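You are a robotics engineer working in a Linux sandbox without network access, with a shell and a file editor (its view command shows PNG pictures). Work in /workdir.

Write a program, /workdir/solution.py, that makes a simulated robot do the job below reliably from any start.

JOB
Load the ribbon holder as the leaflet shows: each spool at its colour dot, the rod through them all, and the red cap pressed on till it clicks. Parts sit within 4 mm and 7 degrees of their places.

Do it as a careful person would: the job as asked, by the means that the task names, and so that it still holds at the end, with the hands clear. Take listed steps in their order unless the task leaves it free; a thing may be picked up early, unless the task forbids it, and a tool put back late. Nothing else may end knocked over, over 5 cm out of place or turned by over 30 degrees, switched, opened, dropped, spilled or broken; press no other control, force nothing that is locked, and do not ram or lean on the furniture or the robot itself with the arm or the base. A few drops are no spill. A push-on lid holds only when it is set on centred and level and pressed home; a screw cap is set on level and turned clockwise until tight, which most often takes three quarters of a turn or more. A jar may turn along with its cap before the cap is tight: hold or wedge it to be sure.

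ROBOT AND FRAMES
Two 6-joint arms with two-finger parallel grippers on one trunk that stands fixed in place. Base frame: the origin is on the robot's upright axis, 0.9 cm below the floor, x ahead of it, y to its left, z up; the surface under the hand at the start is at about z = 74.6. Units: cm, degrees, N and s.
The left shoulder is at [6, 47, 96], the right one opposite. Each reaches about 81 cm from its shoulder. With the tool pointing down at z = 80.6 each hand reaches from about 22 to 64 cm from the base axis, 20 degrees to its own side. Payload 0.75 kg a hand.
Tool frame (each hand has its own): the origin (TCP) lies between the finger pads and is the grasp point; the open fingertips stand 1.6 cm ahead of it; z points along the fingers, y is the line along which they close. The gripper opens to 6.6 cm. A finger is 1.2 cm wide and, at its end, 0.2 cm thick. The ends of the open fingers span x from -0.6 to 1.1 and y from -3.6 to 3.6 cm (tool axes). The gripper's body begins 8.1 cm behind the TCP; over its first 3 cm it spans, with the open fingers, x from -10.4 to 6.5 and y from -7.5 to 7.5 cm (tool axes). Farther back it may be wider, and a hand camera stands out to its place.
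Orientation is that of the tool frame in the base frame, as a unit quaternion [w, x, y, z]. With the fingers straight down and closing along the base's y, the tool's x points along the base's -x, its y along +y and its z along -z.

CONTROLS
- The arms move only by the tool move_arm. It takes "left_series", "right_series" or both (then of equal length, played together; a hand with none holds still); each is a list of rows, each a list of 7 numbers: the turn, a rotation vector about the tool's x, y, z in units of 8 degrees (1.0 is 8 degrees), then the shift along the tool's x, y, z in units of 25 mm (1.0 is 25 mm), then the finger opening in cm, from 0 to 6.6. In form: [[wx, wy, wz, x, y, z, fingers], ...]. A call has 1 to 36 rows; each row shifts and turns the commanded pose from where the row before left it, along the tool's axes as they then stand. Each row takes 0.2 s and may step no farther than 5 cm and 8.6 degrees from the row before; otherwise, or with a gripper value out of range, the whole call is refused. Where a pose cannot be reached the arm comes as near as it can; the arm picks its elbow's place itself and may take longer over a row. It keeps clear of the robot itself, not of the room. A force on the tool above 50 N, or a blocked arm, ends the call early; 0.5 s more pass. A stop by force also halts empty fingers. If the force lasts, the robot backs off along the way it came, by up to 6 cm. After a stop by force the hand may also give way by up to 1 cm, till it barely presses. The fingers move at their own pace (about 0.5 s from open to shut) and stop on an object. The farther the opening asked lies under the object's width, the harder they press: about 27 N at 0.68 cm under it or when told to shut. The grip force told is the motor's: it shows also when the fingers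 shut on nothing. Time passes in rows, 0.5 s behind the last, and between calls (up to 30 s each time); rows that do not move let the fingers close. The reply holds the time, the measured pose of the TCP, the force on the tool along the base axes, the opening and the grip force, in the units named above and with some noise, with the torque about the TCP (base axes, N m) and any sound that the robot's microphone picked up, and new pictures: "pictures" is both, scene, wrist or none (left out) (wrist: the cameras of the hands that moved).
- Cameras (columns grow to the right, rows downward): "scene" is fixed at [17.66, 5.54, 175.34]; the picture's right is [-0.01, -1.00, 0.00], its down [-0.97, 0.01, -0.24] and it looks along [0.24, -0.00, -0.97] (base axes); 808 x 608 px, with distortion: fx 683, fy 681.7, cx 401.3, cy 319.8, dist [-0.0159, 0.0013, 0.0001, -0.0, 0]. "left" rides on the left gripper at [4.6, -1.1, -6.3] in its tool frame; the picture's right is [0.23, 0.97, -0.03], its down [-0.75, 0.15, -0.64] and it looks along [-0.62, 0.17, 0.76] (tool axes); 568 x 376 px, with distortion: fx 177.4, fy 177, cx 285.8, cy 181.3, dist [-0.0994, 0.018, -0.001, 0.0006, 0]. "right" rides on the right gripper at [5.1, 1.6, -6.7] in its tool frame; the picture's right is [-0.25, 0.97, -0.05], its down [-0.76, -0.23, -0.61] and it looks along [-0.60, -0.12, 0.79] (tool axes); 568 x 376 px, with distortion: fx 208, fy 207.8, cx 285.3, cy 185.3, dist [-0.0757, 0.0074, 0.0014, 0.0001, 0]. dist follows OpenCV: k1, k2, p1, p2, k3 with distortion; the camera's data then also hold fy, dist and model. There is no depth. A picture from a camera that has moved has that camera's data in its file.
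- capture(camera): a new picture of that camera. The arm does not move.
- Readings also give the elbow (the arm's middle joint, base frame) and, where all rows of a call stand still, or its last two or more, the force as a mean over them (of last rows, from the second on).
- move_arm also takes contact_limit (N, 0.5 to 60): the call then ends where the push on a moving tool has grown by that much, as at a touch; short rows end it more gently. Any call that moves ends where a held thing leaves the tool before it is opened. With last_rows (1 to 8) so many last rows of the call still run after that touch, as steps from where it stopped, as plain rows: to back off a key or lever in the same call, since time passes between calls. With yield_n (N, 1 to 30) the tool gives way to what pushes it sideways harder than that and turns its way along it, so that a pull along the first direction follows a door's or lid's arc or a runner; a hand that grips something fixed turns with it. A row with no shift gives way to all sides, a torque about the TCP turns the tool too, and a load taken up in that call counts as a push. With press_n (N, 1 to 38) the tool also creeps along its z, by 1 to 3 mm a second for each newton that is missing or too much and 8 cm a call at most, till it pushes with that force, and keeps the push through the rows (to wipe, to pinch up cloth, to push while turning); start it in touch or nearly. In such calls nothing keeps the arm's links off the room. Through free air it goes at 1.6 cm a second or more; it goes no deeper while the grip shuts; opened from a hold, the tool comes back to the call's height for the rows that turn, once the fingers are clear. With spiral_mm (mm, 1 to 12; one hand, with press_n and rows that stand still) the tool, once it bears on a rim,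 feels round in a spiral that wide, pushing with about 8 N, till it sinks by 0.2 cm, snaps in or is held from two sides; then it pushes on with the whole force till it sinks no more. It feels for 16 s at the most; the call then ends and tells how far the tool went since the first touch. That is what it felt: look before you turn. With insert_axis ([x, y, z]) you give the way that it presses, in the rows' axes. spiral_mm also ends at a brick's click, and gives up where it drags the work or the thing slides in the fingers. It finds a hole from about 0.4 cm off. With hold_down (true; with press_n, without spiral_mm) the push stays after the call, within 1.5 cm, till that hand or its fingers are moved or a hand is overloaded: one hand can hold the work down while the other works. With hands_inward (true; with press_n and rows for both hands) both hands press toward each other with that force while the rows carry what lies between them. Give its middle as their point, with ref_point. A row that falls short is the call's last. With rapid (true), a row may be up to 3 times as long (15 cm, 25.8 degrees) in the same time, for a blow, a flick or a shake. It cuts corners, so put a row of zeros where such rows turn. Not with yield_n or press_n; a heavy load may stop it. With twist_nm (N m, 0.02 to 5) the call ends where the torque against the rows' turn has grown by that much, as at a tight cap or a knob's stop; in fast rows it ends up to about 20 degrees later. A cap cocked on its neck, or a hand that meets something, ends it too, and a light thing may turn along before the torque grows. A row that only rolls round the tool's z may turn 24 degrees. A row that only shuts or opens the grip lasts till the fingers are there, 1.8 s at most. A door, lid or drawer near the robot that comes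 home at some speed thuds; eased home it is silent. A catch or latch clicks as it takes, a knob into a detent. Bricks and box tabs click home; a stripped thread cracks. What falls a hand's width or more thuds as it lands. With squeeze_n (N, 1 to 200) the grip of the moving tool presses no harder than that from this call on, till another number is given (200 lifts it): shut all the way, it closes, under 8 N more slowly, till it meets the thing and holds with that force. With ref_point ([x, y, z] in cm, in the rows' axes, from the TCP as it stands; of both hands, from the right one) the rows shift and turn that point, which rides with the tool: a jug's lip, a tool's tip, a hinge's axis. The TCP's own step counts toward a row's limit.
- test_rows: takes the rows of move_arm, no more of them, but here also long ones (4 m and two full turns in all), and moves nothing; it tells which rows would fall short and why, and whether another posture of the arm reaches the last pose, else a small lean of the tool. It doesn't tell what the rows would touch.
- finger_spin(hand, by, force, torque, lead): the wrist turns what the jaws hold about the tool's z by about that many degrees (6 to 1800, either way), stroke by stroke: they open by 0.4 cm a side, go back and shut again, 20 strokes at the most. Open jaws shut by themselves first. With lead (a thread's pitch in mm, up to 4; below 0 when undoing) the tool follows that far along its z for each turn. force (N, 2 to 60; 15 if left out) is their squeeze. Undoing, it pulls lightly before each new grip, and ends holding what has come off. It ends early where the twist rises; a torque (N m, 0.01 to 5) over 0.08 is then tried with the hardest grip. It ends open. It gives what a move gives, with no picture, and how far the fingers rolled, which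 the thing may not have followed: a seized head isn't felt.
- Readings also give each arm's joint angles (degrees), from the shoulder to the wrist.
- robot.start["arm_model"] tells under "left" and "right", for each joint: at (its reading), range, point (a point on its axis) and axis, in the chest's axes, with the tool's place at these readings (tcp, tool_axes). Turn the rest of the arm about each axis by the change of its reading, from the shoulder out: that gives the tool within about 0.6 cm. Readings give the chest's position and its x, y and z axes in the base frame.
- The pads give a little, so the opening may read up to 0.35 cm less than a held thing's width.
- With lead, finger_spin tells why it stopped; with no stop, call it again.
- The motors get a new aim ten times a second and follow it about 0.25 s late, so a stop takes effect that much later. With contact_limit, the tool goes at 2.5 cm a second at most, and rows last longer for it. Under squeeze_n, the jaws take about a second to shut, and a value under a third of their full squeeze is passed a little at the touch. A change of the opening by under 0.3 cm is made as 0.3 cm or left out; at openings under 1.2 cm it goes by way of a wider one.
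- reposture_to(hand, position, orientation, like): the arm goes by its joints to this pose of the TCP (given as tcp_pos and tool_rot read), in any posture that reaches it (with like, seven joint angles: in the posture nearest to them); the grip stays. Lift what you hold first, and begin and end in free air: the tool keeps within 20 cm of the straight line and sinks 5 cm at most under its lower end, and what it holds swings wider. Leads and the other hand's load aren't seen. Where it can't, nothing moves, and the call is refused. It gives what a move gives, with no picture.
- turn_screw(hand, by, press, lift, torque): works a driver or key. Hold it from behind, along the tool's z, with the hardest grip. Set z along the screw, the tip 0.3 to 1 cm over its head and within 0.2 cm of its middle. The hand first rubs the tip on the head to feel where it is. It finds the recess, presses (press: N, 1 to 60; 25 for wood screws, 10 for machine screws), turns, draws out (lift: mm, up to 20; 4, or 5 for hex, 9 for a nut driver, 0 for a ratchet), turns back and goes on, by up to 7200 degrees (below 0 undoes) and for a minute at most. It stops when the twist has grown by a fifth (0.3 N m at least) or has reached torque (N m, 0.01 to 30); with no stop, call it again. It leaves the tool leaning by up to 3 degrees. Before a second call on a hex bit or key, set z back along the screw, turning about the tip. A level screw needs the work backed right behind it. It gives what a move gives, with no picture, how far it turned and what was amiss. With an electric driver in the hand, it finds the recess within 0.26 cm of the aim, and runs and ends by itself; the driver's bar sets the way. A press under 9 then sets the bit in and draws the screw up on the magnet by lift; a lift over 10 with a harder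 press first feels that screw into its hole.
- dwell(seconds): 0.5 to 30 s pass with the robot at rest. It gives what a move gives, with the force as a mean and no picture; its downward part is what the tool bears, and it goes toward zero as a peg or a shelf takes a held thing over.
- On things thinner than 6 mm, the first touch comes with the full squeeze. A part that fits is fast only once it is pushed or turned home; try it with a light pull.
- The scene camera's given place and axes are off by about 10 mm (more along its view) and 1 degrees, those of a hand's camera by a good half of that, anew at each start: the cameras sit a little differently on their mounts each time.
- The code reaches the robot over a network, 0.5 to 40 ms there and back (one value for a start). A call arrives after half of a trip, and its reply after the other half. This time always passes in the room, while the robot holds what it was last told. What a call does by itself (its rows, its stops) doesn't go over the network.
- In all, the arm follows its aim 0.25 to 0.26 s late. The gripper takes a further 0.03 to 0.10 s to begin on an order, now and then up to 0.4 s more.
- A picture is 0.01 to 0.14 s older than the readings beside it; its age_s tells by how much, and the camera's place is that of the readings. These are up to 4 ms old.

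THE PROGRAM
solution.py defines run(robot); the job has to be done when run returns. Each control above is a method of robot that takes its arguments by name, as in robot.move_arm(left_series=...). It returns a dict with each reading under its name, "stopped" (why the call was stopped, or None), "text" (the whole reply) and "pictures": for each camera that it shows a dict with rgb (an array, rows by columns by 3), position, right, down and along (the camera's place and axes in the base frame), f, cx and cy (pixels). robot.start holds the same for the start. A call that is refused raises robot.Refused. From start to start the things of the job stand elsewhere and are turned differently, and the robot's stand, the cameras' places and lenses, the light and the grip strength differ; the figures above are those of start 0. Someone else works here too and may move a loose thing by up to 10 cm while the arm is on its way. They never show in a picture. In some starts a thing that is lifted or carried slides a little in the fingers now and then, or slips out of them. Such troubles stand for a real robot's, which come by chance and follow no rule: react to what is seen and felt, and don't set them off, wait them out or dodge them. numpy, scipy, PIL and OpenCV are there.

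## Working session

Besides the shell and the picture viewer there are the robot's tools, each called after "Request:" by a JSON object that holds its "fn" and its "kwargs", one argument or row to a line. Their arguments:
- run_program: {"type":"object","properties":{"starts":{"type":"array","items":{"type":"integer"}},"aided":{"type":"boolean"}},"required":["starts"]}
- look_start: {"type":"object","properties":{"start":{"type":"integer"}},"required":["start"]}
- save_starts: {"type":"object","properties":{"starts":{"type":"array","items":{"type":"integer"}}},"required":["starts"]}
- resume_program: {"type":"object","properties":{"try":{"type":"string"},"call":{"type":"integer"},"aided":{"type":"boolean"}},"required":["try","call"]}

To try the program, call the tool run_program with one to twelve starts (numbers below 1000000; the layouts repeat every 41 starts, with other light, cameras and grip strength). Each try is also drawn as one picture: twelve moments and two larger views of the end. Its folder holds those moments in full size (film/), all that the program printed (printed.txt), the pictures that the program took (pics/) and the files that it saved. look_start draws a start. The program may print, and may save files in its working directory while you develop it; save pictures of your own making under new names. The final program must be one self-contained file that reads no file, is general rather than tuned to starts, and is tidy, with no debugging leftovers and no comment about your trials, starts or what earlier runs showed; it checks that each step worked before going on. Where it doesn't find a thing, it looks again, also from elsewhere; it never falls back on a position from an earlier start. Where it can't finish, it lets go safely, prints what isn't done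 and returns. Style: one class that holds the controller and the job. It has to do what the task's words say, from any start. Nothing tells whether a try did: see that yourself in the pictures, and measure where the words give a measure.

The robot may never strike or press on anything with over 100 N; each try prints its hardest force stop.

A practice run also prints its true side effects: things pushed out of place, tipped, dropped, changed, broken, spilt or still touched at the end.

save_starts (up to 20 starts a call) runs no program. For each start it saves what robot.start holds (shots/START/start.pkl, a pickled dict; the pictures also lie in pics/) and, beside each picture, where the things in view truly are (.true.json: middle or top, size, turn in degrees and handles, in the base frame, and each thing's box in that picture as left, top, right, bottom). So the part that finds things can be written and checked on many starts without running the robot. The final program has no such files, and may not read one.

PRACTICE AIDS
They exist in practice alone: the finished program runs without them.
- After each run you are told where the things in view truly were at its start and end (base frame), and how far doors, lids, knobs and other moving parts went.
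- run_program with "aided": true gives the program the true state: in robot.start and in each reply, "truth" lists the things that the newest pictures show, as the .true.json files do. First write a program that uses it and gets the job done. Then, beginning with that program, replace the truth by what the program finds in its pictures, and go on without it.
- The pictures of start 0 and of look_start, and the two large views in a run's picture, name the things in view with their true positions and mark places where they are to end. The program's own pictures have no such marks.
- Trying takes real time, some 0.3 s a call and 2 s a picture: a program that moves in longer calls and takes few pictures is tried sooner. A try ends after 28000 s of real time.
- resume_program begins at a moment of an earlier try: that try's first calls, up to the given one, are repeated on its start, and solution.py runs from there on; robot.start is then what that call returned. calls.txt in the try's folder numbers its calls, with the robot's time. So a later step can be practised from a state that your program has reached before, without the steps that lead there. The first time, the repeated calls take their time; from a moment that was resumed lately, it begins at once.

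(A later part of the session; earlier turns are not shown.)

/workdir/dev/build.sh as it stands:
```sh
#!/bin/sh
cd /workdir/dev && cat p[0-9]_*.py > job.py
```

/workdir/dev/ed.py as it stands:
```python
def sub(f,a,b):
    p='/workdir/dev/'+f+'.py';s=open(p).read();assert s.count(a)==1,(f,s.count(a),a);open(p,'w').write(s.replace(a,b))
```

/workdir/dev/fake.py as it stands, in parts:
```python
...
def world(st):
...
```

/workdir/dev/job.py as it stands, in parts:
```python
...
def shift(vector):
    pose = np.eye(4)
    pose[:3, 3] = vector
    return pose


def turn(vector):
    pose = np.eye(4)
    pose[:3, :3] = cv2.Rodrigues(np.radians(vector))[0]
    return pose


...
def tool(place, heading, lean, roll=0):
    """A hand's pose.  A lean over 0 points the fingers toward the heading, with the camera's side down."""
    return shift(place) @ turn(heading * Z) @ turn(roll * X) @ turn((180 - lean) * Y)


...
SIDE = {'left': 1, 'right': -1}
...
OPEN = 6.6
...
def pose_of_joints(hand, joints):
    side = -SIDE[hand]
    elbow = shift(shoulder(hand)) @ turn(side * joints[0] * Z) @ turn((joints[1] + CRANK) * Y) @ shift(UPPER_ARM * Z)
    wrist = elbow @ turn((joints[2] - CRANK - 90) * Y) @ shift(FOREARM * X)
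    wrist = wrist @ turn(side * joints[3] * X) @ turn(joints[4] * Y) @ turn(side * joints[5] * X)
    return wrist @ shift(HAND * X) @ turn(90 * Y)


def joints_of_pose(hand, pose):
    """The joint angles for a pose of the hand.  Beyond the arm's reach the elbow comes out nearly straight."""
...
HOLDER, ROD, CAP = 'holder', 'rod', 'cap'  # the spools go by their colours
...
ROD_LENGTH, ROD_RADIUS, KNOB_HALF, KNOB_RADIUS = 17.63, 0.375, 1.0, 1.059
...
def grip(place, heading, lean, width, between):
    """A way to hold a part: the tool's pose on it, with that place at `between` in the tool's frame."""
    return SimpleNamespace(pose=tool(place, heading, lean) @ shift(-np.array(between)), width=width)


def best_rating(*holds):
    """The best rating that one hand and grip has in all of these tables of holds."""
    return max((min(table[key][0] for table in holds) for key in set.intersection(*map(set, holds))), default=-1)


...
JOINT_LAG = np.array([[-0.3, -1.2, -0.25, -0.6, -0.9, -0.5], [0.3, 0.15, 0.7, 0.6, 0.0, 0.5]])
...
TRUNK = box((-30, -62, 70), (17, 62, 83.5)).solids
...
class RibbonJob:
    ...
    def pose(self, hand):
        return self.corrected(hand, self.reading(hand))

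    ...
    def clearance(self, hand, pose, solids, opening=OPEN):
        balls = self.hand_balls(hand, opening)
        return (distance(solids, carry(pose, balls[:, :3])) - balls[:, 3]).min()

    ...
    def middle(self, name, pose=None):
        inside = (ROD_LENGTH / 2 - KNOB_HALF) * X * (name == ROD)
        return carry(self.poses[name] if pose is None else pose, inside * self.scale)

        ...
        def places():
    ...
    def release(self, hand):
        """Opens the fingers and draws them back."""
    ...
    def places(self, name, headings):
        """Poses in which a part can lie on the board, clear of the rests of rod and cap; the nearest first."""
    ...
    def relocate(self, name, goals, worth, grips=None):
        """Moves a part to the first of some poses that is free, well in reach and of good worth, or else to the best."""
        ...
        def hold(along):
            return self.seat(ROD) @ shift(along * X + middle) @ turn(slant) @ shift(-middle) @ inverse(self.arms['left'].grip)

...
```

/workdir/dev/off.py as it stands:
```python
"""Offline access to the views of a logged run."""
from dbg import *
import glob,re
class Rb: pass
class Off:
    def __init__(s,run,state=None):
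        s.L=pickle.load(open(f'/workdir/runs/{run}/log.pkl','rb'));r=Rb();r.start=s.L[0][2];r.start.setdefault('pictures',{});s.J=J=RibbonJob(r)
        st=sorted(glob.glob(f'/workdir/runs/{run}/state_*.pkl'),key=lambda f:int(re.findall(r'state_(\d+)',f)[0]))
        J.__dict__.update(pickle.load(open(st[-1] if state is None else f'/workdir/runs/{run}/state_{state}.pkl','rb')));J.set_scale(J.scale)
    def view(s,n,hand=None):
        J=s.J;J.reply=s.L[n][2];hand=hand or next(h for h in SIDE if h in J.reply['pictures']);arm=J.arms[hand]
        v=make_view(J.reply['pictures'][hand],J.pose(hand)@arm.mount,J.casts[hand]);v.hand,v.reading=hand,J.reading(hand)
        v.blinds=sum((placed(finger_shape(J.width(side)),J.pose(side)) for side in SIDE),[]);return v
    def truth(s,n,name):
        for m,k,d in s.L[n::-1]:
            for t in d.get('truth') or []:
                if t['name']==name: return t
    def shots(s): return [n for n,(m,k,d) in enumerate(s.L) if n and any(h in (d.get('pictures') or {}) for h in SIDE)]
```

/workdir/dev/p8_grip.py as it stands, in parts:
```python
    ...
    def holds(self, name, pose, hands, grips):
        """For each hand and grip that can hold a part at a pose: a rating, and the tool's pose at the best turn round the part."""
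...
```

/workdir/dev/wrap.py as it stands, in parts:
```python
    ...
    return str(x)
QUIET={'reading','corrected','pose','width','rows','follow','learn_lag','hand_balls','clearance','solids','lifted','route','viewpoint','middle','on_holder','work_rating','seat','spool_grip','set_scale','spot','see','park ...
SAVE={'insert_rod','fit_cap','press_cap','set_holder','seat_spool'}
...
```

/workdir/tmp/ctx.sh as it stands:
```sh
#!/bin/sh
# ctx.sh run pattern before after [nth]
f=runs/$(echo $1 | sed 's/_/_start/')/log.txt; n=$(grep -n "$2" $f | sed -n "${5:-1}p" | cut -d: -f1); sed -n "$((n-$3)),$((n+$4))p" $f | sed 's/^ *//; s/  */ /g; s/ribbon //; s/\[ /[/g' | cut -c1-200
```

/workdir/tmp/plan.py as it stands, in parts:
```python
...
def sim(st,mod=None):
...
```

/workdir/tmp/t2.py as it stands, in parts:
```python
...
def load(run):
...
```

```bash
cd /workdir && cat > tmp/e.py <<'E'
import sys; sys.path.insert(0,'dev')
from ed import sub
sub('p5_ctrl',"    ROD: [grip(x * X, heading, lean, 2 * ROD_RADIUS, (0.4, 0, 1)) for x, heading, lean in product((4.6, 12), (0, 180), (-30, 0, 25))],",
"    ROD: [grip(4.6 * X, heading, lean, 2 * ROD_RADIUS, (0.4, 0, 1)) for heading in (0, 180) for lean in (-30, 0, 25)],")
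sub('p5_ctrl','''        if self.reply['stopped']:
            for hand in series:
                arm = self.arms[hand]
                arm.command, arm.aim, arm.lag = self.reading(hand), self.pose(hand), JOINT_LAG.copy()
            raise RuntimeError(self.reply['stopped'])
''','''        if self.reply['stopped'] or 'out of reach' in self.reply['text']:
            for hand in series:
                arm = self.arms[hand]
                arm.command, arm.aim, arm.lag = self.reading(hand), self.pose(hand), JOINT_LAG.copy()
            raise RuntimeError(self.reply['stopped'] or 'a move fell short')
''')
sub('p5_ctrl','''    def solids(self, *without):''','''    def elbow_room(self, hand, pose, opening=OPEN):
        """How far a hand is from where the robot, which goes by its readings, holds it back from the trunk."""
        reading = pose_of_joints(hand, joints_of_pose(hand, pose) - self.arms[hand].offset)
        return self.clearance(hand, reading, TRUNK, opening) - 1.2

    def solids(self, *without):'''.replace('elbow_room','trunk_room'))
sub('p5_ctrl',"        while self.clearance(hand, pose, TRUNK) < 2:","        while self.clearance(hand, pose, TRUNK) < 2 or self.trunk_room(hand, pose) < 0.5:")
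sub('p8_grip',"abs(hold[2, 1]) > 0.19:","abs(hold[2, 1]) > 0.52:")
sub('p8_grip','''                room = min(self.clearance(hand, step, solids, min(way.width + 1.6, OPEN)) for step in path)
''','''                opening = min(way.width + 1.6, OPEN)
                room = min(self.trunk_room(hand, hold, opening), *(self.clearance(hand, step, solids, opening) for step in path))
''')
sub('p8_grip','''        here = self.holds(name, self.poses[name], SIDE, grips)
        for goal in goals:
            if best >= min(best_rating(here), 1.1):
                break
''','''        here = self.holds(name, self.poses[name], SIDE, grips)
        allowance = max(0, 1.11 - best_rating(here))
        for goal in goals:
            if best >= 1.1:
                break
''')
sub('p8_grip',"rating = min(value, here[key][0], there[key][0])","rating = min(value, here[key][0] + allowance, there[key][0])")
E
python3 tmp/e.py; sh dev/build.sh; cat dev/fake.py tmp/plan.py; grep -n "arm.opening = OPEN if" -B3 -A3 dev/p8_grip.py
```

```text
from dbg import *
class R: pass
def world(st):
    r=R();r.start=start(st);J=RibbonJob(r);T=truth(st)
    for h in SIDE: J.arms[h].mount=inverse(J.reading(h))@camera_pose(r.start['pictures'][h])
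    b=T['blue project board'];sx=b['size'][0]/70/1.0175;sr=b['size'][1]/32/.992
    J.order=(0,1,2,3,4);J.set_scale(np.array([sx,sr,sr]))
    H=T['ribbon holder'];z=H['foot_top_z'][0]
    J.board=shift([*b['centre'][:2],z])@turn(b['yaw']*Z)
    J.poses['holder']=shift([*H['centre'][:2],z])@turn(H['yaw']*Z)
    for c,n in COLOURS.items():
        t=T.get(n+' ribbon spool')
        if t: J.poses[c]=aimed(np.array(t['centre']),Z,X)
    t=T.get('ribbon rod')
    if t: J.poses['rod']=shift(t['centre'])@turn((t['yaw']-90)*Z)@shift((KNOB_HALF-ROD_LENGTH/2)*sx*X)
    else: J.poses['rod']=J.board@shift([-16.8*sx,-10.2*sr,2.1])@shift((KNOB_HALF-ROD_LENGTH/2)*sx*X)
    t=T.get('rod end cap')
    if t: J.poses['cap']=shift(t['centre'])@turn((t['yaw']-90)*Z)
    else: J.poses['cap']=J.board@shift([8.1*sx,-10.75*sr,1.62])
    J.leaflet=placed(LEAFLET,J.board)
    for n in J.poses:
        pl=J.leaflet[0][0];g=pl@J.poses[n][:,3];pl[g.argmax(),3]+=max(0,4.2-g.max())
    return J
import sys,time;sys.path.insert(0,'dev')
from fake import *
def sim(st,mod=None):
    J=world(st);out=[]
    if mod: mod(J)
    J.find=lambda n:None
    def pick(hand,name,way,hold):
        a=J.arms[hand];a.load,a.grip=name,inverse(way.pose);out.append(f'{hand[0]}:{str(name)[0]}({leeway(hand,hold):.0f},{J.clearance(hand,hold,J.solids(name),min(way.width+1.6,6.6)):.1f})')
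    def put(hand,hold):
        a=J.arms[hand];J.poses[a.load]=hold@a.grip;a.load=None;out.append(f'>({leeway(hand,hold):.0f})')
    J.pick,J.put_down=pick,put;t=time.time()
    try:
        for k in range(5):
            if not J.set_holder(): break
        out.append(f'[H {J.work_rating(J.poses["holder"]):.1f} {bearing(J.poses["holder"][:3,0]):.0f}]')
        for c in (J.order[k] for k in (0,4,2,1,3)):
            if c not in J.poses: continue
            hands=J.seat_rolls(c)
            h=J.fetch(c,hands,list(SPOOL_GRIPS.values()));J.arms[h].load=None;J.poses[c]=J.seat(c)
        J.fetch('rod',['left'],[KNOB_GRIP]);J.arms['left'].load=None;J.poses['rod']=J.seat(ROD)
        J.lay_ready(CAP,['right'],[CAP_GRIP],END_GRIPS);out.append(str(carry(inverse(J.board),J.middle(CAP))[:2]))
        J.fetch('cap',['right'],[CAP_GRIP])
    except RuntimeError as e: out.append('FAIL '+str(e))
    print(st,f'{time.time()-t:.0f}s',' '.join(out),flush=True)
if __name__=='__main__':
    for st in map(int,sys.argv[1:]):
        sim(st)
        def flip(J):
            J.order=(4,3,2,1,0);J.poses[CAP]=J.poses[CAP]@turn(180*Z);m=J.middle(ROD);J.poses[ROD]=shift(m)@turn(180*Z)@shift(-m)@J.poses[ROD]
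        sim(st,flip)
24-        """Takes a part by a grip, at about the given pose of the tool, looking twice on the way."""
25-        arm, width = self.arms[hand], way.width * self.scale[1]
26-        self.poses[name], narrow = hold @ inverse(way.pose), min(width + 1.6, OPEN)
27:        arm.opening = OPEN if self.clearance(hand, hold @ shift(-3 * Z), self.solids(name)) > 0.4 else narrow
28-        self.travel(hand, hold @ shift(-6 * Z))
29-        hold = self.confirm(hand, name, 1.5) @ way.pose
30-        self.slide(hand, hold @ shift(-4.5 * Z))
```

```bash
cd /workdir && cat > tmp/e.py <<'E'
import sys; sys.path.insert(0,'dev')
from ed import sub
sub('p5_ctrl','''    def trunk_room(self, hand, pose, opening=OPEN):
        """How far a hand is from where the robot, which goes by its readings, holds it back from the trunk."""
''','''    def room(self, hand, pose, solids, opening=OPEN):
        """A hand's clearance from some solids, and from where the robot, by its readings, holds it back from the trunk."""
''')
sub('p5_ctrl',"        return self.clearance(hand, reading, TRUNK, opening) - 1.2","        return min(self.clearance(hand, pose, solids, opening), self.clearance(hand, reading, TRUNK, opening) - 1.2)")
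sub('p5_ctrl',"        while self.clearance(hand, pose, TRUNK) < 2 or self.trunk_room(hand, pose) < 0.5:","        while self.room(hand, pose, TRUNK) < 1.5:")
sub('p8_grip','''                opening = min(way.width + 1.6, OPEN)
                room = min(self.trunk_room(hand, hold, opening), *(self.clearance(hand, step, solids, opening) for step in path))
''','''                room = min(self.room(hand, step, solids, min(way.width + 1.6, OPEN)) for step in path)
''')
sub('p8_grip',"OPEN if self.clearance(hand,","OPEN if self.room(hand,")
sub('p8_grip',"            if best >= 1.1:","            if best >= 1.1 or not here:")
E
python3 tmp/e.py; sh dev/build.sh; sed -i "s/'clearance','solids'/'clearance','room','solids'/" dev/wrap.py; cat > tmp/plan2.py <<'E'
import sys;sys.path.insert(0,'tmp')
from plan import *
from scipy.optimize import least_squares
for st in map(int,sys.argv[1:]):
  for dx in (0,1.0,2.0):
    def mod(J,fl=False):
        for h in SIDE:
            P=tool((25,10*SIDE[h],73),90*SIDE[h],-35);J.arms[h].offset=joints_of_pose(h,shift(dx*X)@P)-joints_of_pose(h,P)
        if fl: J.order=(4,3,2,1,0);J.poses[CAP]=J.poses[CAP]@turn(180*Z);m=J.middle(ROD);J.poses[ROD]=shift(m)@turn(180*Z)@shift(-m)@J.poses[ROD]
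    sim(st,mod);sim(st,lambda J:mod(J,True))
E
export OMP_NUM_THREADS=1; python3 tmp/plan2.py 24 26 > tmp/o1.txt & python3 tmp/plan2.py 4 15 > tmp/o2.txt; wait; cat tmp/o1.txt tmp/o2.txt | sed 's/\(s \).*\(l:[0-4][^ ]*\|r:[0-4][^ ]*\) /\1/'
```

```text
24 2s l:r(28,2.5) r:c(16,1.4) >(24) [12.5 -2.5] r:c(9,0.8)
24 2s l:r(32,3.3) >(15) l:r(18,3.5) r:c(16,1.4) >(22) [12.5 -2.5] r:c(9,0.8)
24 7s l:r(30,3.4) >(15) l:r(18,3.5) r:c(16,1.4) >(24) [12.5 -2.5] r:c(9,0.8)
24 7s l:r(32,3.3) >(15) l:r(18,3.5) r:c(16,1.4) >(19) [12.5 -2.5] r:c(9,0.8)
24 2s l:r(31,5.5) >(15) l:r(18,3.5) r:c(12,0.8) >(21) [13.75 -2.5 ] r:c(10,2.1)
24 2s l:r(30,4.6) >(13) l:r(18,3.5) r:c(12,0.8) >(22) [12.5 -2.5] r:c(9,0.8)
26 2s l:r(20,1.4) >(27) l:r(15,1.5) r:c(29,2.8) >(31) [16.25 -8.75] r:c(20,8.0)
26 1s l:r(14,1.8) r:c(20,2.9) >(31) [16.25 -8.75] r:c(20,8.0)
26 8s l:r(14,0.8) >(15) l:r(15,1.5) r:c(29,2.8) >(31) [16.25 -8.75] r:c(20,8.0)
26 1s l:r(22,3.2) r:c(14,2.8) >(31) [16.25 -8.75] r:c(20,8.0)
26 8s l:r(21,1.2) >(5) l:r(21,2.6) r:c(29,2.8) >(31) [16.25 -8.75] r:c(20,8.0)
26 1s l:r(23,2.9) >(28) l:r(15,1.5) r:c(14,2.8) >(31) [16.25 -8.75] r:c(20,8.0)
4 2s l:r(32,1.9) >(25) l:r(15,4.8) r:c(31,2.9) >(27) [16.25 -8.75] r:c(15,2.7)
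4 1s l:r(27,2.2) r:c(31,2.9) >(20) [16.25 -8.75] r:c(15,2.7)
4 1s l:r(29,3.9) >(26) l:r(15,4.8) r:c(27,1.5) >(27) [16.25 -8.75] r:c(15,2.7)
4 1s l:r(35,3.7) >(26) l:r(15,4.8) r:c(32,1.4) >(27) [16.25 -8.75] r:c(15,2.7)
4 1s l:r(29,3.9) >(26) l:r(15,4.8) r:c(32,1.4) >(19) [16.25 -7.5 ] r:c(15,3.2)
4 1s l:r(35,3.7) >(26) l:r(15,4.8) r:c(32,1.4) >(29) [16.25 -7.5 ] r:c(15,3.2)
15 11s l:r(19,-0.1) >(13) l:r(17,1.9) r:c(34,2.9) >(23) [ 1.25 -8.75] r:c(12,0.6)
15 4s l:r(12,2.8) r:c(21,3.1) >(23) [ 1.25 -8.75] r:c(12,0.6)
15 11s r:r(19,-0.2) >(4) l:r(19,2.6) r:c(34,2.9) >(23) [ 1.25 -8.75] r:c(12,0.6)
15 4s l:r(12,2.8) r:c(21,3.1) >(23) [ 1.25 -8.75] r:c(12,0.6)
15 1s r:h(30,3.3) >(29) [H 1.5 -90] FAIL the red spool is out of reach
15 1s FAIL the red spool is out of reach
```

```bash
cd /workdir && cat > tmp/q.py <<'E'
import sys;sys.path.insert(0,'tmp')
from plan import *
import glob
D=[]
for r in glob.glob('runs/*'):
    f=sorted(glob.glob(r+'/state_*.pkl'))
    if not f: continue
    S=pickle.load(open(f[0],'rb'))
    for h in SIDE:
        P=tool((25,10*SIDE[h],73),90*SIDE[h],-35);D.append((pose_of_joints(h,joints_of_pose(h,P)+S['arms'][h].offset)-P)[0,3])
print(len(D),np.percentile(D,[0,5,25,50,75,95,100]))
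xs=[]
for st in range(40):
    J=world(st)
    xs+=[(round(J.poses[c][0,3],1),round(J.poses[c][1,3]),round(J.poses[c][2,3]),st) for c in COLOURS if c in J.poses]
print(np.array(sorted(xs)[:10]))
J=world(15);P0=J.poses[0].copy()
for y,z in ((P0[1,3],P0[2,3]),(-15,71),(-25,71),(-35,71),(-25,75)):
  s=''
  for x in np.arange(17,23,.5):
    P=P0.copy();P[:3,3]=x,y,z;J.poses={0:P};h=J.holds(0,P,SIDE,MOVING_GRIPS[0]);s+=f' {x}:{best_rating(h):.1f}'+(f'g{max(h,key=lambda k:h[k][0])[1]}' if h else '')
  print(y,z,s)
E
OMP_NUM_THREADS=1 python3 tmp/q.py
```

```text
86 [-2.78 -0.96 -0.44 -0.03  0.63  1.25  1.69]
[[ 21.1 -39.   74.   15. ]
 [ 25.8 -26.   75.   28. ]
 [ 27.  -28.   72.   38. ]
 [ 27.6 -27.   71.   33. ]
 [ 27.9 -46.   74.   10. ]
 [ 28.1 -29.   76.   19. ]
 [ 28.4 -16.   71.   24. ]
 [ 28.5 -24.   71.   11. ]
 [ 29.4 -23.   71.   24. ]
 [ 29.9 -32.   71.    5. ]]
-38.6 73.6  17.0:-1.0 17.5:-1.0 18.0:-1.0 18.5:-1.0 19.0:-1.0 19.5:0.3g2 20.0:0.9g2 20.5:1.5g2 21.0:1.7g2 21.5:1.8g2 22.0:1.9g2 22.5:1.9g2
-15 71  17.0:-1.0 17.5:-1.0 18.0:-1.0 18.5:-1.0 19.0:0.1g0 19.5:0.7g0 20.0:1.2g0 20.5:1.5g2 21.0:1.6g2 21.5:1.7g2 22.0:1.8g2 22.5:1.8g2
-25 71  17.0:-1.0 17.5:-1.0 18.0:-1.0 18.5:-1.0 19.0:-0.1g0 19.5:0.3g2 20.0:0.9g2 20.5:1.5g2 21.0:1.7g2 21.5:1.8g2 22.0:1.9g2 22.5:1.9g2
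-35 71  17.0:-1.0 17.5:-1.0 18.0:-1.0 18.5:-1.0 19.0:-1.0 19.5:0.2g2 20.0:0.9g2 20.5:1.5g2 21.0:1.6g2 21.5:1.8g2 22.0:1.9g2 22.5:1.9g2
-25 75  17.0:-1.0 17.5:-1.0 18.0:-1.0 18.5:-1.0 19.0:-0.0g0 19.5:0.6g0 20.0:0.9g2 20.5:1.5g2 21.0:1.7g2 21.5:1.8g2 22.0:1.9g2 22.5:1.9g2
```

```bash
cd /workdir && cat > tmp/roll.py <<'E'
import sys;sys.path.insert(0,'dev')
from off import *
for r in sorted(sum((glob.glob(f'runs/{a}*') for a in sys.argv[1:]),[])):
    try: txt=open(r+'/log.txt').read();L=pickle.load(open(r+'/log.pkl','rb'))
    except Exception: continue
    s=''
    for m in re.finditer(r'relocate\((cap|rod),(?:(?!Trouble).)*?\[(\d+)\] release.*?\[(\d+)\] (?:fetch|pick|work)',txt,re.S):
        nm={'cap':'rod end cap','rod':'ribbon rod'}[m[1]]
        def tr(n):
            for _,_,d in L[n::-1]:
                for t in d.get('truth') or []:
                    if t['name']==nm: return np.array([*t['centre'],t['yaw']])
        a,b=tr(int(m[2])),tr(int(m[3]));s+=f' {m[1]} {np.round(b-a,1)}'
    print(r[5:],s)
E
OMP_NUM_THREADS=1 python3 tmp/roll.py 01 | sed 's/  */ /g; s/\[ /[/g; s/_start/_/'
```

```text
010_11 cap [0.1 0.2 -1. 2. ]
010_15 rod [0. 0. 0. 2.] cap [0. 0. -0.4 -4. ]
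010_3 cap [-1.8 0.1 -0.8 -1. ]
010_31 cap [1.5 -0.1 -0.4 355. ]
010_35 rod [0. 0. -0.2 7. ] cap [0.7 0.1 -0.6 -1. ]
010_5 cap [2.5 0.2 -0.6 -356. ]
012_10 rod [0.1 0. -0.5 7. ] cap [0.2 0.2 -0.2 0. ]
012_17 rod [0. 0. -0.2 7. ] rod [-0.4 0.1 -0.4 -68. ] cap [-1.7 0.1 -0.4 -1. ]
012_2 cap [-1.6 0.1 0. 0. ]
012_4 rod [0.1 0. -0.1 6. ] cap [-2.3 0.2 -0.6 -9. ]
012_6 cap [-2.3 0.1 -0.1 5. ]
012_9 
014_12 cap [-1.9 0. -0.5 -2. ]
014_16 rod [-0.2 0. 0.1 -7. ] cap [0. 0. 0. -2.]
014_2 cap [-1.8 -0.1 0. 7. ]
014_25 cap [-0.7 0.1 -0.1 -10. ]
014_29 cap [1.3 0.2 0. 1. ] cap [0.2 0. -0.3 -1. ] cap [0.1 0. 0. 1. ]
014_32 cap [1.1 0. -0.1 14. ]
014_36 cap [-1.5 0. 0.1 -3. ]
014_37 cap [-1.9 0.1 -0.1 9. ]
014_39 cap [1.4 0.3 -0.3 8. ]
014_8 cap [0.8 0. -0.3 9. ]
014_9 
015_18 cap [1.4 0. 0. 180. ]
015_20 cap [1.2 0.1 -0.2 4. ]
015_21 cap [-0.4 0.1 -0.1 1. ]
015_23 rod [0. -0.1 0. -1. ] cap [0.8 0. -0.1 -5. ]
015_24 cap [0. 0.1 -0.2 0. ]
015_26 rod [0. 0. 0. 0.] cap [1.9 0.1 -0.2 -353. ]
015_9 cap [-2.1 0. -0.3 0. ]
016_28 rod [0. 0. 0. 0.] cap [0.8 0.2 0. -1. ]
016_30 
016_33 
016_34 
016_38 
016_54 
018_101 rod [-0.1 0. 0. 2. ] cap [-0.4 0.1 -0.2 -180. ]
018_104 cap [1. 0.1 -0.1 4. ]
018_105 rod [-0.2 0. 0. -7. ] cap [-0.2 0. -0.3 -3. ]
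018_106 cap [-1.8 0.1 0. -9. ]
018_107 cap [-1.3 0.1 -0.2 -6. ]
018_46 cap [1. 0.1 -0.3 -177. ]
018_55 rod [0. -0.1 0. 0. ] cap [-1.8 0.1 0. -5. ]
```

```bash
cd /workdir && cat > tmp/e.py <<'E'
import sys; sys.path.insert(0,'dev')
from ed import sub
sub('p8_grip','''        """Lays a part where one of the hands can take it by one of the grips."""
        self.relocate(name, self.places(name, [-90]), lambda pose: best_rating(self.holds(name, pose, hands, grips)), moving_grips)
''','''        """Lays a part where one of the hands can take it by one of the grips; the cap may roll a little from there."""
        def worth(pose):
            return min(best_rating(self.holds(name, shift(roll * X) @ pose, hands, grips)) for roll in ((-2, 2) if name == CAP else [0]))

        self.relocate(name, self.places(name, [-90]), worth, moving_grips)
''')
E
python3 tmp/e.py; sh dev/build.sh; export OMP_NUM_THREADS=1; python3 tmp/plan.py $(seq 0 2 39) > tmp/o1.txt & python3 tmp/plan.py $(seq 1 2 39) > tmp/o2.txt; wait; cat tmp/o1.txt tmp/o2.txt | grep FAIL; cat tmp/o1.txt tmp/o2.txt | awk '{print $2}' | sort -n | tail -4; cat tmp/o1.txt tmp/o2.txt | sed 's/\(s \).*\(\[[^H]*\)$/\1\2/; s/  */ /g' | awk 'NR%2' | paste -sd';'
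rm -f tmp/v.png; python3 - <<'E'
import cv2,glob,numpy as np
R=[]
for s in (55,46,101):
    f=sorted(glob.glob(f'runs/017_start{s}/pics/*scene.png'))
    f=[x for x in f if '/000' not in x][:2];print(f)
    R.append(np.vstack([cv2.resize(cv2.imread(x),(404,304)) for x in f]))
cv2.imwrite('tmp/v.png',np.hstack(R))
E
```

```text
7s
11s
11s
11s
0 1s [16.25 -8.75] r:c(20,5.5);2 1s [16.25 -8.75] r:c(22,3.1);4 1s [16.25 -7.5 ] r:c(15,3.2);6 1s [ 1.25 -8.75] r:c(23,1.5);8 1s [16.25 -8.75] r:c(20,3.7);10 5s [ 1.25 -8.75] r:c(16,7.0);12 1s [16.25 -8.75] r:c(12,4.6);14 1s [16.25 -8.75] r:c(27,10.9);16 1s [ 8.75 -2.5 ] r:c(19,2.0);18 1s [ 8.75 -2.5 ] r:c(30,5.5);20 1s [16.25 -8.75] r:c(16,3.4);22 1s [16.25 -8.75] r:c(17,5.8);24 2s [12.5 -2.5] r:c(9,0.8);26 1s [16.25 -8.75] r:c(20,8.0);28 1s [16.25 -8.75] r:c(17,6.7);30 1s [16.25 -8.75] r:c(18,7.7);32 3s [16.25 -8.75] r:c(16,8.0);34 1s [16.25 -8.75] r:c(25,11.0);36 1s [10. -2.5] r:c(24,2.9);38 1s [16.25 -8.75] r:c(17,9.1);1 1s [16.25 -8.75] r:c(28,8.6);3 11s [16.25 -8.75] r:c(22,10.4);5 1s [ 7.5 -2.5] r:c(22,3.8);7 1s [16.25 -8.75] r:c(23,4.6);9 2s [16.25 -8.75] r:c(23,7.8);11 1s [ 7.5 -2.5] r:c(16,5.1);13 1s [ 1.25 -8.75] r:c(18,1.3);15 11s [ 8.75 -2.5 ] r:c(18,5.7);17 2s [ 0. -8.75] r:c(18,9.1);19 6s [ 1.25 -8.75] r:c(16,2.5);21 1s [16.25 -8.75] r:c(14,3.9);23 1s [ 8.75 -2.5 ] r:c(24,3.8);25 1s [16.25 -8.75] r:c(24,11.2);27 1s [ 1.25 -8.75] r:c(17,1.9);29 1s [16.25 -8.75] r:c(17,6.5);31 4s [16.25 -8.75] r:c(23,1.6);33 1s [16.25 -8.75] r:c(18,4.2);35 1s [16.25 -8.75] r:c(15,4.6);37 1s [16.25 -8.75] r:c(12,2.6);39 1s [16.25 -8.75] r:c(17,9.1)
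['runs/017_start55/pics/005_scene.png', 'runs/017_start55/pics/056_scene.png']
['runs/017_start46/pics/005_scene.png', 'runs/017_start46/pics/055_scene.png']
['runs/017_start101/pics/005_scene.png', 'runs/017_start101/pics/061_scene.png']
```

View /workdir/tmp/v.png

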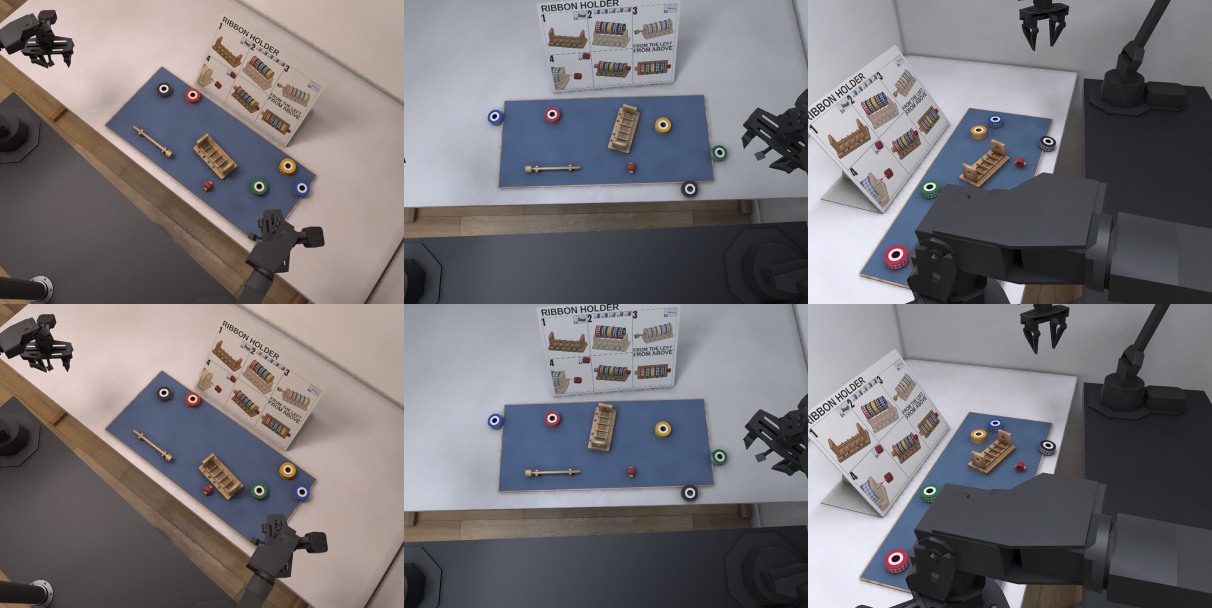

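```bash
cd /workdir; sh tmp/ctx.sh 018_55 "RAISED" 6 0 1; sh tmp/ctx.sh 018_55 "RAISED" 14 0 2
```

```text
fit 96 c156 black spool 35 0.59 at [19.91 -7.25 80.62] ax 179.3/49.3 d [-0. 7.15 -0.52 0.59 0.17 0.04] err [-36.49 -28.55 2.12] true yaw 0.0 tilt 0
find -> .
[156] fetch(4,.,.)
[156] pick(right,4,.,[19.3 -7.24 81.65])
[156] travel(right,[19.74 -7.24 87.64]) ..158 miss [0.1 -0.02 -0.3 ] [-0.56 0.01 -0.7 ] F [-1.3, -2.1, 1.9]
fit 97 c159 black spool 17 0.12 at [21.83 -8.18 80.96] ax 167.2/54.2 d [0. -5.55 -7.05 -1. 0.91 1.69] err [-34.57 -29.48 2.46] true yaw 0.0 tilt 0
RAISED the black spool is not where it was in pick
[162] seat_spool(4)
[162] find(4)
[162] look_at(right,[19.91 -7.25 79.53],20)
[162] travel(right,[21.62 -10.03 91.07]) ..163 miss [-0.05 0.02 0.33] [-0.16 0.16 -0.19] F [4.6, 6.7, -1.4]
fit 99 c164 black spool 23 0.14 at [20.85 -7.28 81.22] ax -172.6/45.1 d [0. 3.87 5.71 -0.16 0.03 1.1 ] err [-35.55 -28.58 2.72] true yaw 0.0 tilt 0
fit 100 c164 black spool 0 0.00 at [40.19 -38.65 80.12] ax -90.0/60.0 d [-0. -0. -0. -0. 0. 0.] err [-16.21 -59.95 1.62] true yaw 0.0 tilt 0
[166] look_at(left,[44.22 1.38 79.53],22)
[166] travel(left,[45.23 5.12 93.63]) ..167 miss [0.07 -0.06 -0.06] [0.13 0. 0.17] F [-8.9, 7.3, -0.4]
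fit 101 c168 black spool 34 0.77 at [19.92 -7.27 80.61] ax 179.2/49.5 d [0. -0.2 -0.05 -0.01 0.02 0.01] err [-36.48 -28.57 2.11] true yaw 0.0 tilt 0
find -> .
[168] fetch(4,.,.)
[168] pick(right,4,.,[19.31 -7.26 81.65])
[168] travel(right,[19.78 -7.27 87.64]) ..170 miss [-0.15 -0.15 -0.55] [-0.68 0.11 -0.52] F [-1.0, -4.5, 1.6]
fit 102 c171 black spool 16 0.11 at [21.73 -8.28 80.79] ax 168.1/52.3 d [0. -3.35 -6.73 -1.05 0.98 1.5 ] err [-34.67 -29.58 2.29] true yaw 0.0 tilt 0
RAISED the black spool is not where it was in pick
```

Request:
{"fn": "run_program", "kwargs": {
  "starts": [106,147,86,97,108,109,110],
  "aided": true
}}

```text
start 106: the program ran to its end; ended at 776 s after 349 calls; force stops 0; side effects: none; picture: runs/020_start106/film.png
truly, at the start (base frame, cm): ribbon holder middle [34.6, 5.4, 72.6], turned -115.0 degrees; red ribbon spool middle [42.9, 18.5, 70.6], turned -53.0 degrees; blue ribbon spool middle [28.4, -15.6, 70.6], turned 56.0 degrees; green ribbon spool middle [29.4, -23.1, 70.6], turned 169.0 degrees; black ribbon spool middle [38.0, 32.8, 70.6], turned -158.0 degrees; yellow ribbon spool middle [35.9, -18.3, 70.6], turned -93.0 degrees; ribbon rod middle [24.3, 21.4, 71.7], turned -1.0 degrees; rod end cap middle [23.6, -3.0, 71.2], turned -1.0 degrees; blue project board middle [34.2, 4.9, 70.4], turned -91.0 degrees; leaflet middle [61.9, 5.0, 82.3], turned -89.0 degrees
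truly, at the end (base frame, cm): ribbon holder middle [36.9, 3.7, 72.6], turned -91.0 degrees; red ribbon spool middle [37.0, 8.4, 73.5], turned 179.0 degrees; blue ribbon spool middle [37.0, 6.0, 73.5], turned 179.0 degrees; green ribbon spool middle [36.9, 3.6, 73.5], turned -1.0 degrees; black ribbon spool middle [36.9, 1.3, 73.5], turned 179.0 degrees; yellow ribbon spool middle [36.9, -1.1, 73.5], turned -1.0 degrees; ribbon rod middle [36.9, 4.0, 73.5], turned -1.0 degrees; rod end cap middle [36.8, -4.1, 73.5], turned 179.0 degrees
The holder is loaded.
calls 349 real 698 cpu 35 sim 775.7

start 147: the program ran to its end; ended at 790 s after 346 calls; force stops 0; side effects: none; picture: runs/020_start147/film.png
truly, at the start (base frame, cm): ribbon holder middle [34.6, 5.4, 72.6], turned -115.0 degrees; red ribbon spool middle [42.9, 18.5, 70.6], turned -53.0 degrees; blue ribbon spool middle [28.4, -15.6, 70.6], turned 56.0 degrees; green ribbon spool middle [29.4, -23.1, 70.6], turned 169.0 degrees; black ribbon spool middle [38.0, 32.8, 70.6], turned -158.0 degrees; yellow ribbon spool middle [35.9, -18.3, 70.6], turned -93.0 degrees; ribbon rod middle [24.3, 21.4, 71.7], turned -1.0 degrees; rod end cap middle [23.6, -3.0, 71.2], turned -1.0 degrees; blue project board middle [34.2, 4.9, 70.4], turned -91.0 degrees; leaflet middle [61.9, 5.0, 82.3], turned -89.0 degrees
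truly, at the end (base frame, cm): ribbon holder middle [36.9, 2.6, 72.6], turned -91.0 degrees; red ribbon spool middle [36.9, 7.4, 73.5], turned 179.0 degrees; blue ribbon spool middle [36.9, 5.0, 73.5], turned 179.0 degrees; green ribbon spool middle [36.9, 2.6, 73.5], turned -1.0 degrees; black ribbon spool middle [36.9, 0.3, 73.5], turned 179.0 degrees; yellow ribbon spool middle [36.8, -2.1, 73.5], turned -1.0 degrees; ribbon rod middle [36.9, 2.9, 73.5], turned -1.0 degrees; rod end cap middle [36.8, -5.3, 73.5], turned -1.0 degrees
The holder is loaded.
calls 346 real 723 cpu 37 sim 789.7

start 86: the program ran to its end; ended at 848 s after 393 calls; force stops 0; side effects: none; picture: runs/020_start86/film.png
truly, at the start (base frame, cm): ribbon holder middle [38.0, -10.1, 75.0], turned -53.0 degrees; red ribbon spool middle [20.9, -24.2, 73.0], turned 165.0 degrees; blue ribbon spool middle [41.5, 7.2, 73.0], turned 169.0 degrees; green ribbon spool middle [45.3, 25.0, 73.0], turned 113.0 degrees; black ribbon spool middle [45.1, -24.2, 73.0], turned -27.0 degrees; yellow ribbon spool middle [31.1, -26.6, 73.0], turned 55.0 degrees; ribbon rod middle [24.8, 14.1, 74.1], turned -178.0 degrees; rod end cap middle [25.1, -11.3, 73.6], turned 2.0 degrees; blue project board middle [35.7, -2.6, 72.7], turned -88.0 degrees; leaflet middle [63.0, -3.2, 84.6], turned -86.0 degrees
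truly, at the end (base frame, cm): ribbon holder middle [36.7, -6.7, 75.0], turned -91.0 degrees; red ribbon spool middle [36.7, -1.7, 76.0], turned 179.0 degrees; blue ribbon spool middle [36.7, -4.1, 76.0], turned -1.0 degrees; green ribbon spool middle [36.7, -6.6, 76.0], turned 179.0 degrees; black ribbon spool middle [36.7, -9.1, 76.0], turned 179.0 degrees; yellow ribbon spool middle [36.6, -11.6, 76.0], turned 179.0 degrees; ribbon rod middle [36.7, -6.4, 76.0], turned 179.0 degrees; rod end cap middle [36.6, -14.8, 76.0], turned 0.0 degrees
The holder is loaded.
calls 393 real 781 cpu 39 sim 848.2

start 97: the program ran to its end; ended at 847 s after 398 calls; force stops 0; side effects: none; picture: runs/020_start97/film.png
truly, at the start (base frame, cm): ribbon holder middle [36.1, -17.1, 75.6], turned -121.0 degrees; red ribbon spool middle [21.1, -38.6, 73.6], turned -74.0 degrees; yellow ribbon spool middle [40.3, -48.7, 73.6], turned 135.0 degrees; green ribbon spool middle [48.5, -24.6, 73.6], turned 111.0 degrees; black ribbon spool middle [49.5, 10.4, 73.6], turned 72.0 degrees; blue ribbon spool middle [49.2, -6.9, 73.6], turned 27.0 degrees; ribbon rod middle [28.3, 3.2, 74.7], turned 175.0 degrees; rod end cap middle [25.4, -22.0, 74.2], turned -6.0 degrees; blue project board middle [36.9, -14.8, 73.3], turned -95.0 degrees; leaflet middle [64.2, -17.3, 85.2], turned -95.0 degrees
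truly, at the end (base frame, cm): ribbon holder middle [35.0, -8.2, 75.6], turned -88.0 degrees; red ribbon spool middle [34.8, -3.2, 76.5], turned 2.0 degrees; yellow ribbon spool middle [34.9, -5.7, 76.5], turned -178.0 degrees; green ribbon spool middle [35.0, -8.2, 76.5], turned 2.0 degrees; black ribbon spool middle [35.1, -10.7, 76.5], turned -178.0 degrees; blue ribbon spool middle [35.2, -13.2, 76.5], turned 2.0 degrees; ribbon rod middle [35.0, -7.8, 76.5], turned 2.0 degrees; rod end cap middle [35.3, -16.3, 76.5], turned 2.0 degrees; blue project board middle [36.8, -14.8, 73.3], turned -95.0 degrees
The holder is loaded.
calls 398 real 798 cpu 41 sim 847.3

start 108: the program ran to its end; ended at 1147 s after 542 calls; force stops 0; side effects: none; picture: runs/020_start108/film.png
truly, at the start (base frame, cm): ribbon holder middle [41.0, -11.8, 74.0], turned 21.0 degrees; red ribbon spool middle [38.9, -44.9, 72.0], turned 14.0 degrees; yellow ribbon spool middle [34.3, -24.8, 72.0], turned 48.0 degrees; blue ribbon spool middle [51.1, -29.3, 72.0], turned -14.0 degrees; green ribbon spool middle [40.0, 22.5, 72.0], turned -79.0 degrees; black ribbon spool middle [48.2, 6.4, 72.0], turned -75.0 degrees; ribbon rod middle [27.2, 5.0, 73.1], turned -173.0 degrees; rod end cap middle [29.6, -19.8, 72.6], turned 7.0 degrees; blue project board middle [39.5, -10.4, 71.7], turned -83.0 degrees; leaflet middle [65.2, -7.4, 83.7], turned -83.0 degrees
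truly, at the end (base frame, cm): ribbon holder middle [39.5, -5.2, 74.0], turned -92.0 degrees; red ribbon spool middle [39.6, -0.4, 75.0], turned -2.0 degrees; yellow ribbon spool middle [39.6, -2.8, 75.0], turned -2.0 degrees; blue ribbon spool middle [39.5, -5.3, 75.0], turned -2.0 degrees; green ribbon spool middle [39.4, -7.7, 75.0], turned -2.0 degrees; black ribbon spool middle [39.3, -10.1, 75.0], turned -2.0 degrees; ribbon rod middle [39.5, -4.9, 75.0], turned -2.0 degrees; rod end cap middle [39.3, -13.2, 75.0], turned 178.0 degrees
Trouble: the blue spool is not where it was.
Trouble: the blue spool is not where it was.
Trouble: the blue spool is not where it was.
Trouble: the blue spool is not where it was.
Trouble: the blue spool is not where it was.
Trouble: the blue spool is not where it was.
The holder is loaded.
calls 542 real 1080 cpu 66 sim 1146.8

start 109: the program ran to its end; ended at 798 s after 350 calls; force stops 0; side effects: none; picture: runs/020_start109/film.png
truly, at the start (base frame, cm): ribbon holder middle [45.7, 1.8, 78.9], turned -91.0 degrees; red ribbon spool middle [35.6, -23.0, 77.1], turned 27.0 degrees; blue ribbon spool middle [30.7, -18.5, 77.1], turned 16.0 degrees; yellow ribbon spool middle [45.3, -15.6, 77.1], turned 55.0 degrees; black ribbon spool middle [54.5, 22.9, 77.1], turned 90.0 degrees; green ribbon spool middle [50.4, 40.5, 77.1], turned -62.0 degrees; ribbon rod middle [36.1, 25.4, 78.1], turned -5.0 degrees; rod end cap middle [33.3, 0.3, 77.6], turned -5.0 degrees; blue project board middle [44.3, 7.5, 76.8], turned -95.0 degrees; leaflet middle [72.1, 5.7, 88.7], turned -96.0 degrees
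truly, at the end (base frame, cm): ribbon holder middle [46.1, 1.9, 78.9], turned -92.0 degrees; red ribbon spool middle [46.3, 6.8, 79.8], turned 178.0 degrees; blue ribbon spool middle [46.2, 4.3, 79.8], turned 178.0 degrees; yellow ribbon spool middle [46.1, 1.9, 79.8], turned 178.0 degrees; black ribbon spool middle [46.1, -0.6, 79.8], turned 178.0 degrees; green ribbon spool middle [45.9, -3.1, 79.8], turned -2.0 degrees; ribbon rod middle [46.2, 2.3, 79.8], turned -2.0 degrees; rod end cap middle [45.8, -6.2, 79.8], turned -2.0 degrees
Trouble: the cap is not where it was.
The holder is loaded.
calls 350 real 712 cpu 38 sim 798.0

start 110: the program ran to its end; ended at 805 s after 371 calls; force stops 0; side effects: none; picture: runs/020_start110/film.png
truly, at the start (base frame, cm): ribbon holder middle [39.2, -3.9, 77.5], turned -178.0 degrees; red ribbon spool middle [46.8, -30.5, 75.4], turned -45.0 degrees; green ribbon spool middle [49.1, 27.3, 75.4], turned 132.0 degrees; blue ribbon spool middle [33.9, -31.7, 75.4], turned -147.0 degrees; yellow ribbon spool middle [52.8, 10.2, 75.4], turned 129.0 degrees; black ribbon spool middle [25.8, -26.3, 75.4], turned -2.0 degrees; ribbon rod middle [33.3, 12.8, 76.5], turned 175.0 degrees; rod end cap middle [30.4, -13.2, 76.0], turned -5.0 degrees; blue project board middle [42.2, -5.7, 75.1], turned -95.0 degrees; leaflet middle [69.2, -8.2, 87.0], turned -95.0 degrees
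truly, at the end (base frame, cm): ribbon holder middle [40.5, -3.6, 77.5], turned -93.0 degrees; red ribbon spool middle [40.8, 1.5, 78.5], turned -3.0 degrees; green ribbon spool middle [40.7, -1.1, 78.5], turned -3.0 degrees; blue ribbon spool middle [40.6, -3.6, 78.5], turned 177.0 degrees; yellow ribbon spool middle [40.4, -6.2, 78.5], turned -3.0 degrees; black ribbon spool middle [40.2, -8.7, 78.5], turned 177.0 degrees; ribbon rod middle [40.6, -3.3, 78.5], turned -3.0 degrees; rod end cap middle [40.1, -12.0, 78.5], turned 177.0 degrees
The holder is loaded.
calls 371 real 740 cpu 36 sim 805.4
```

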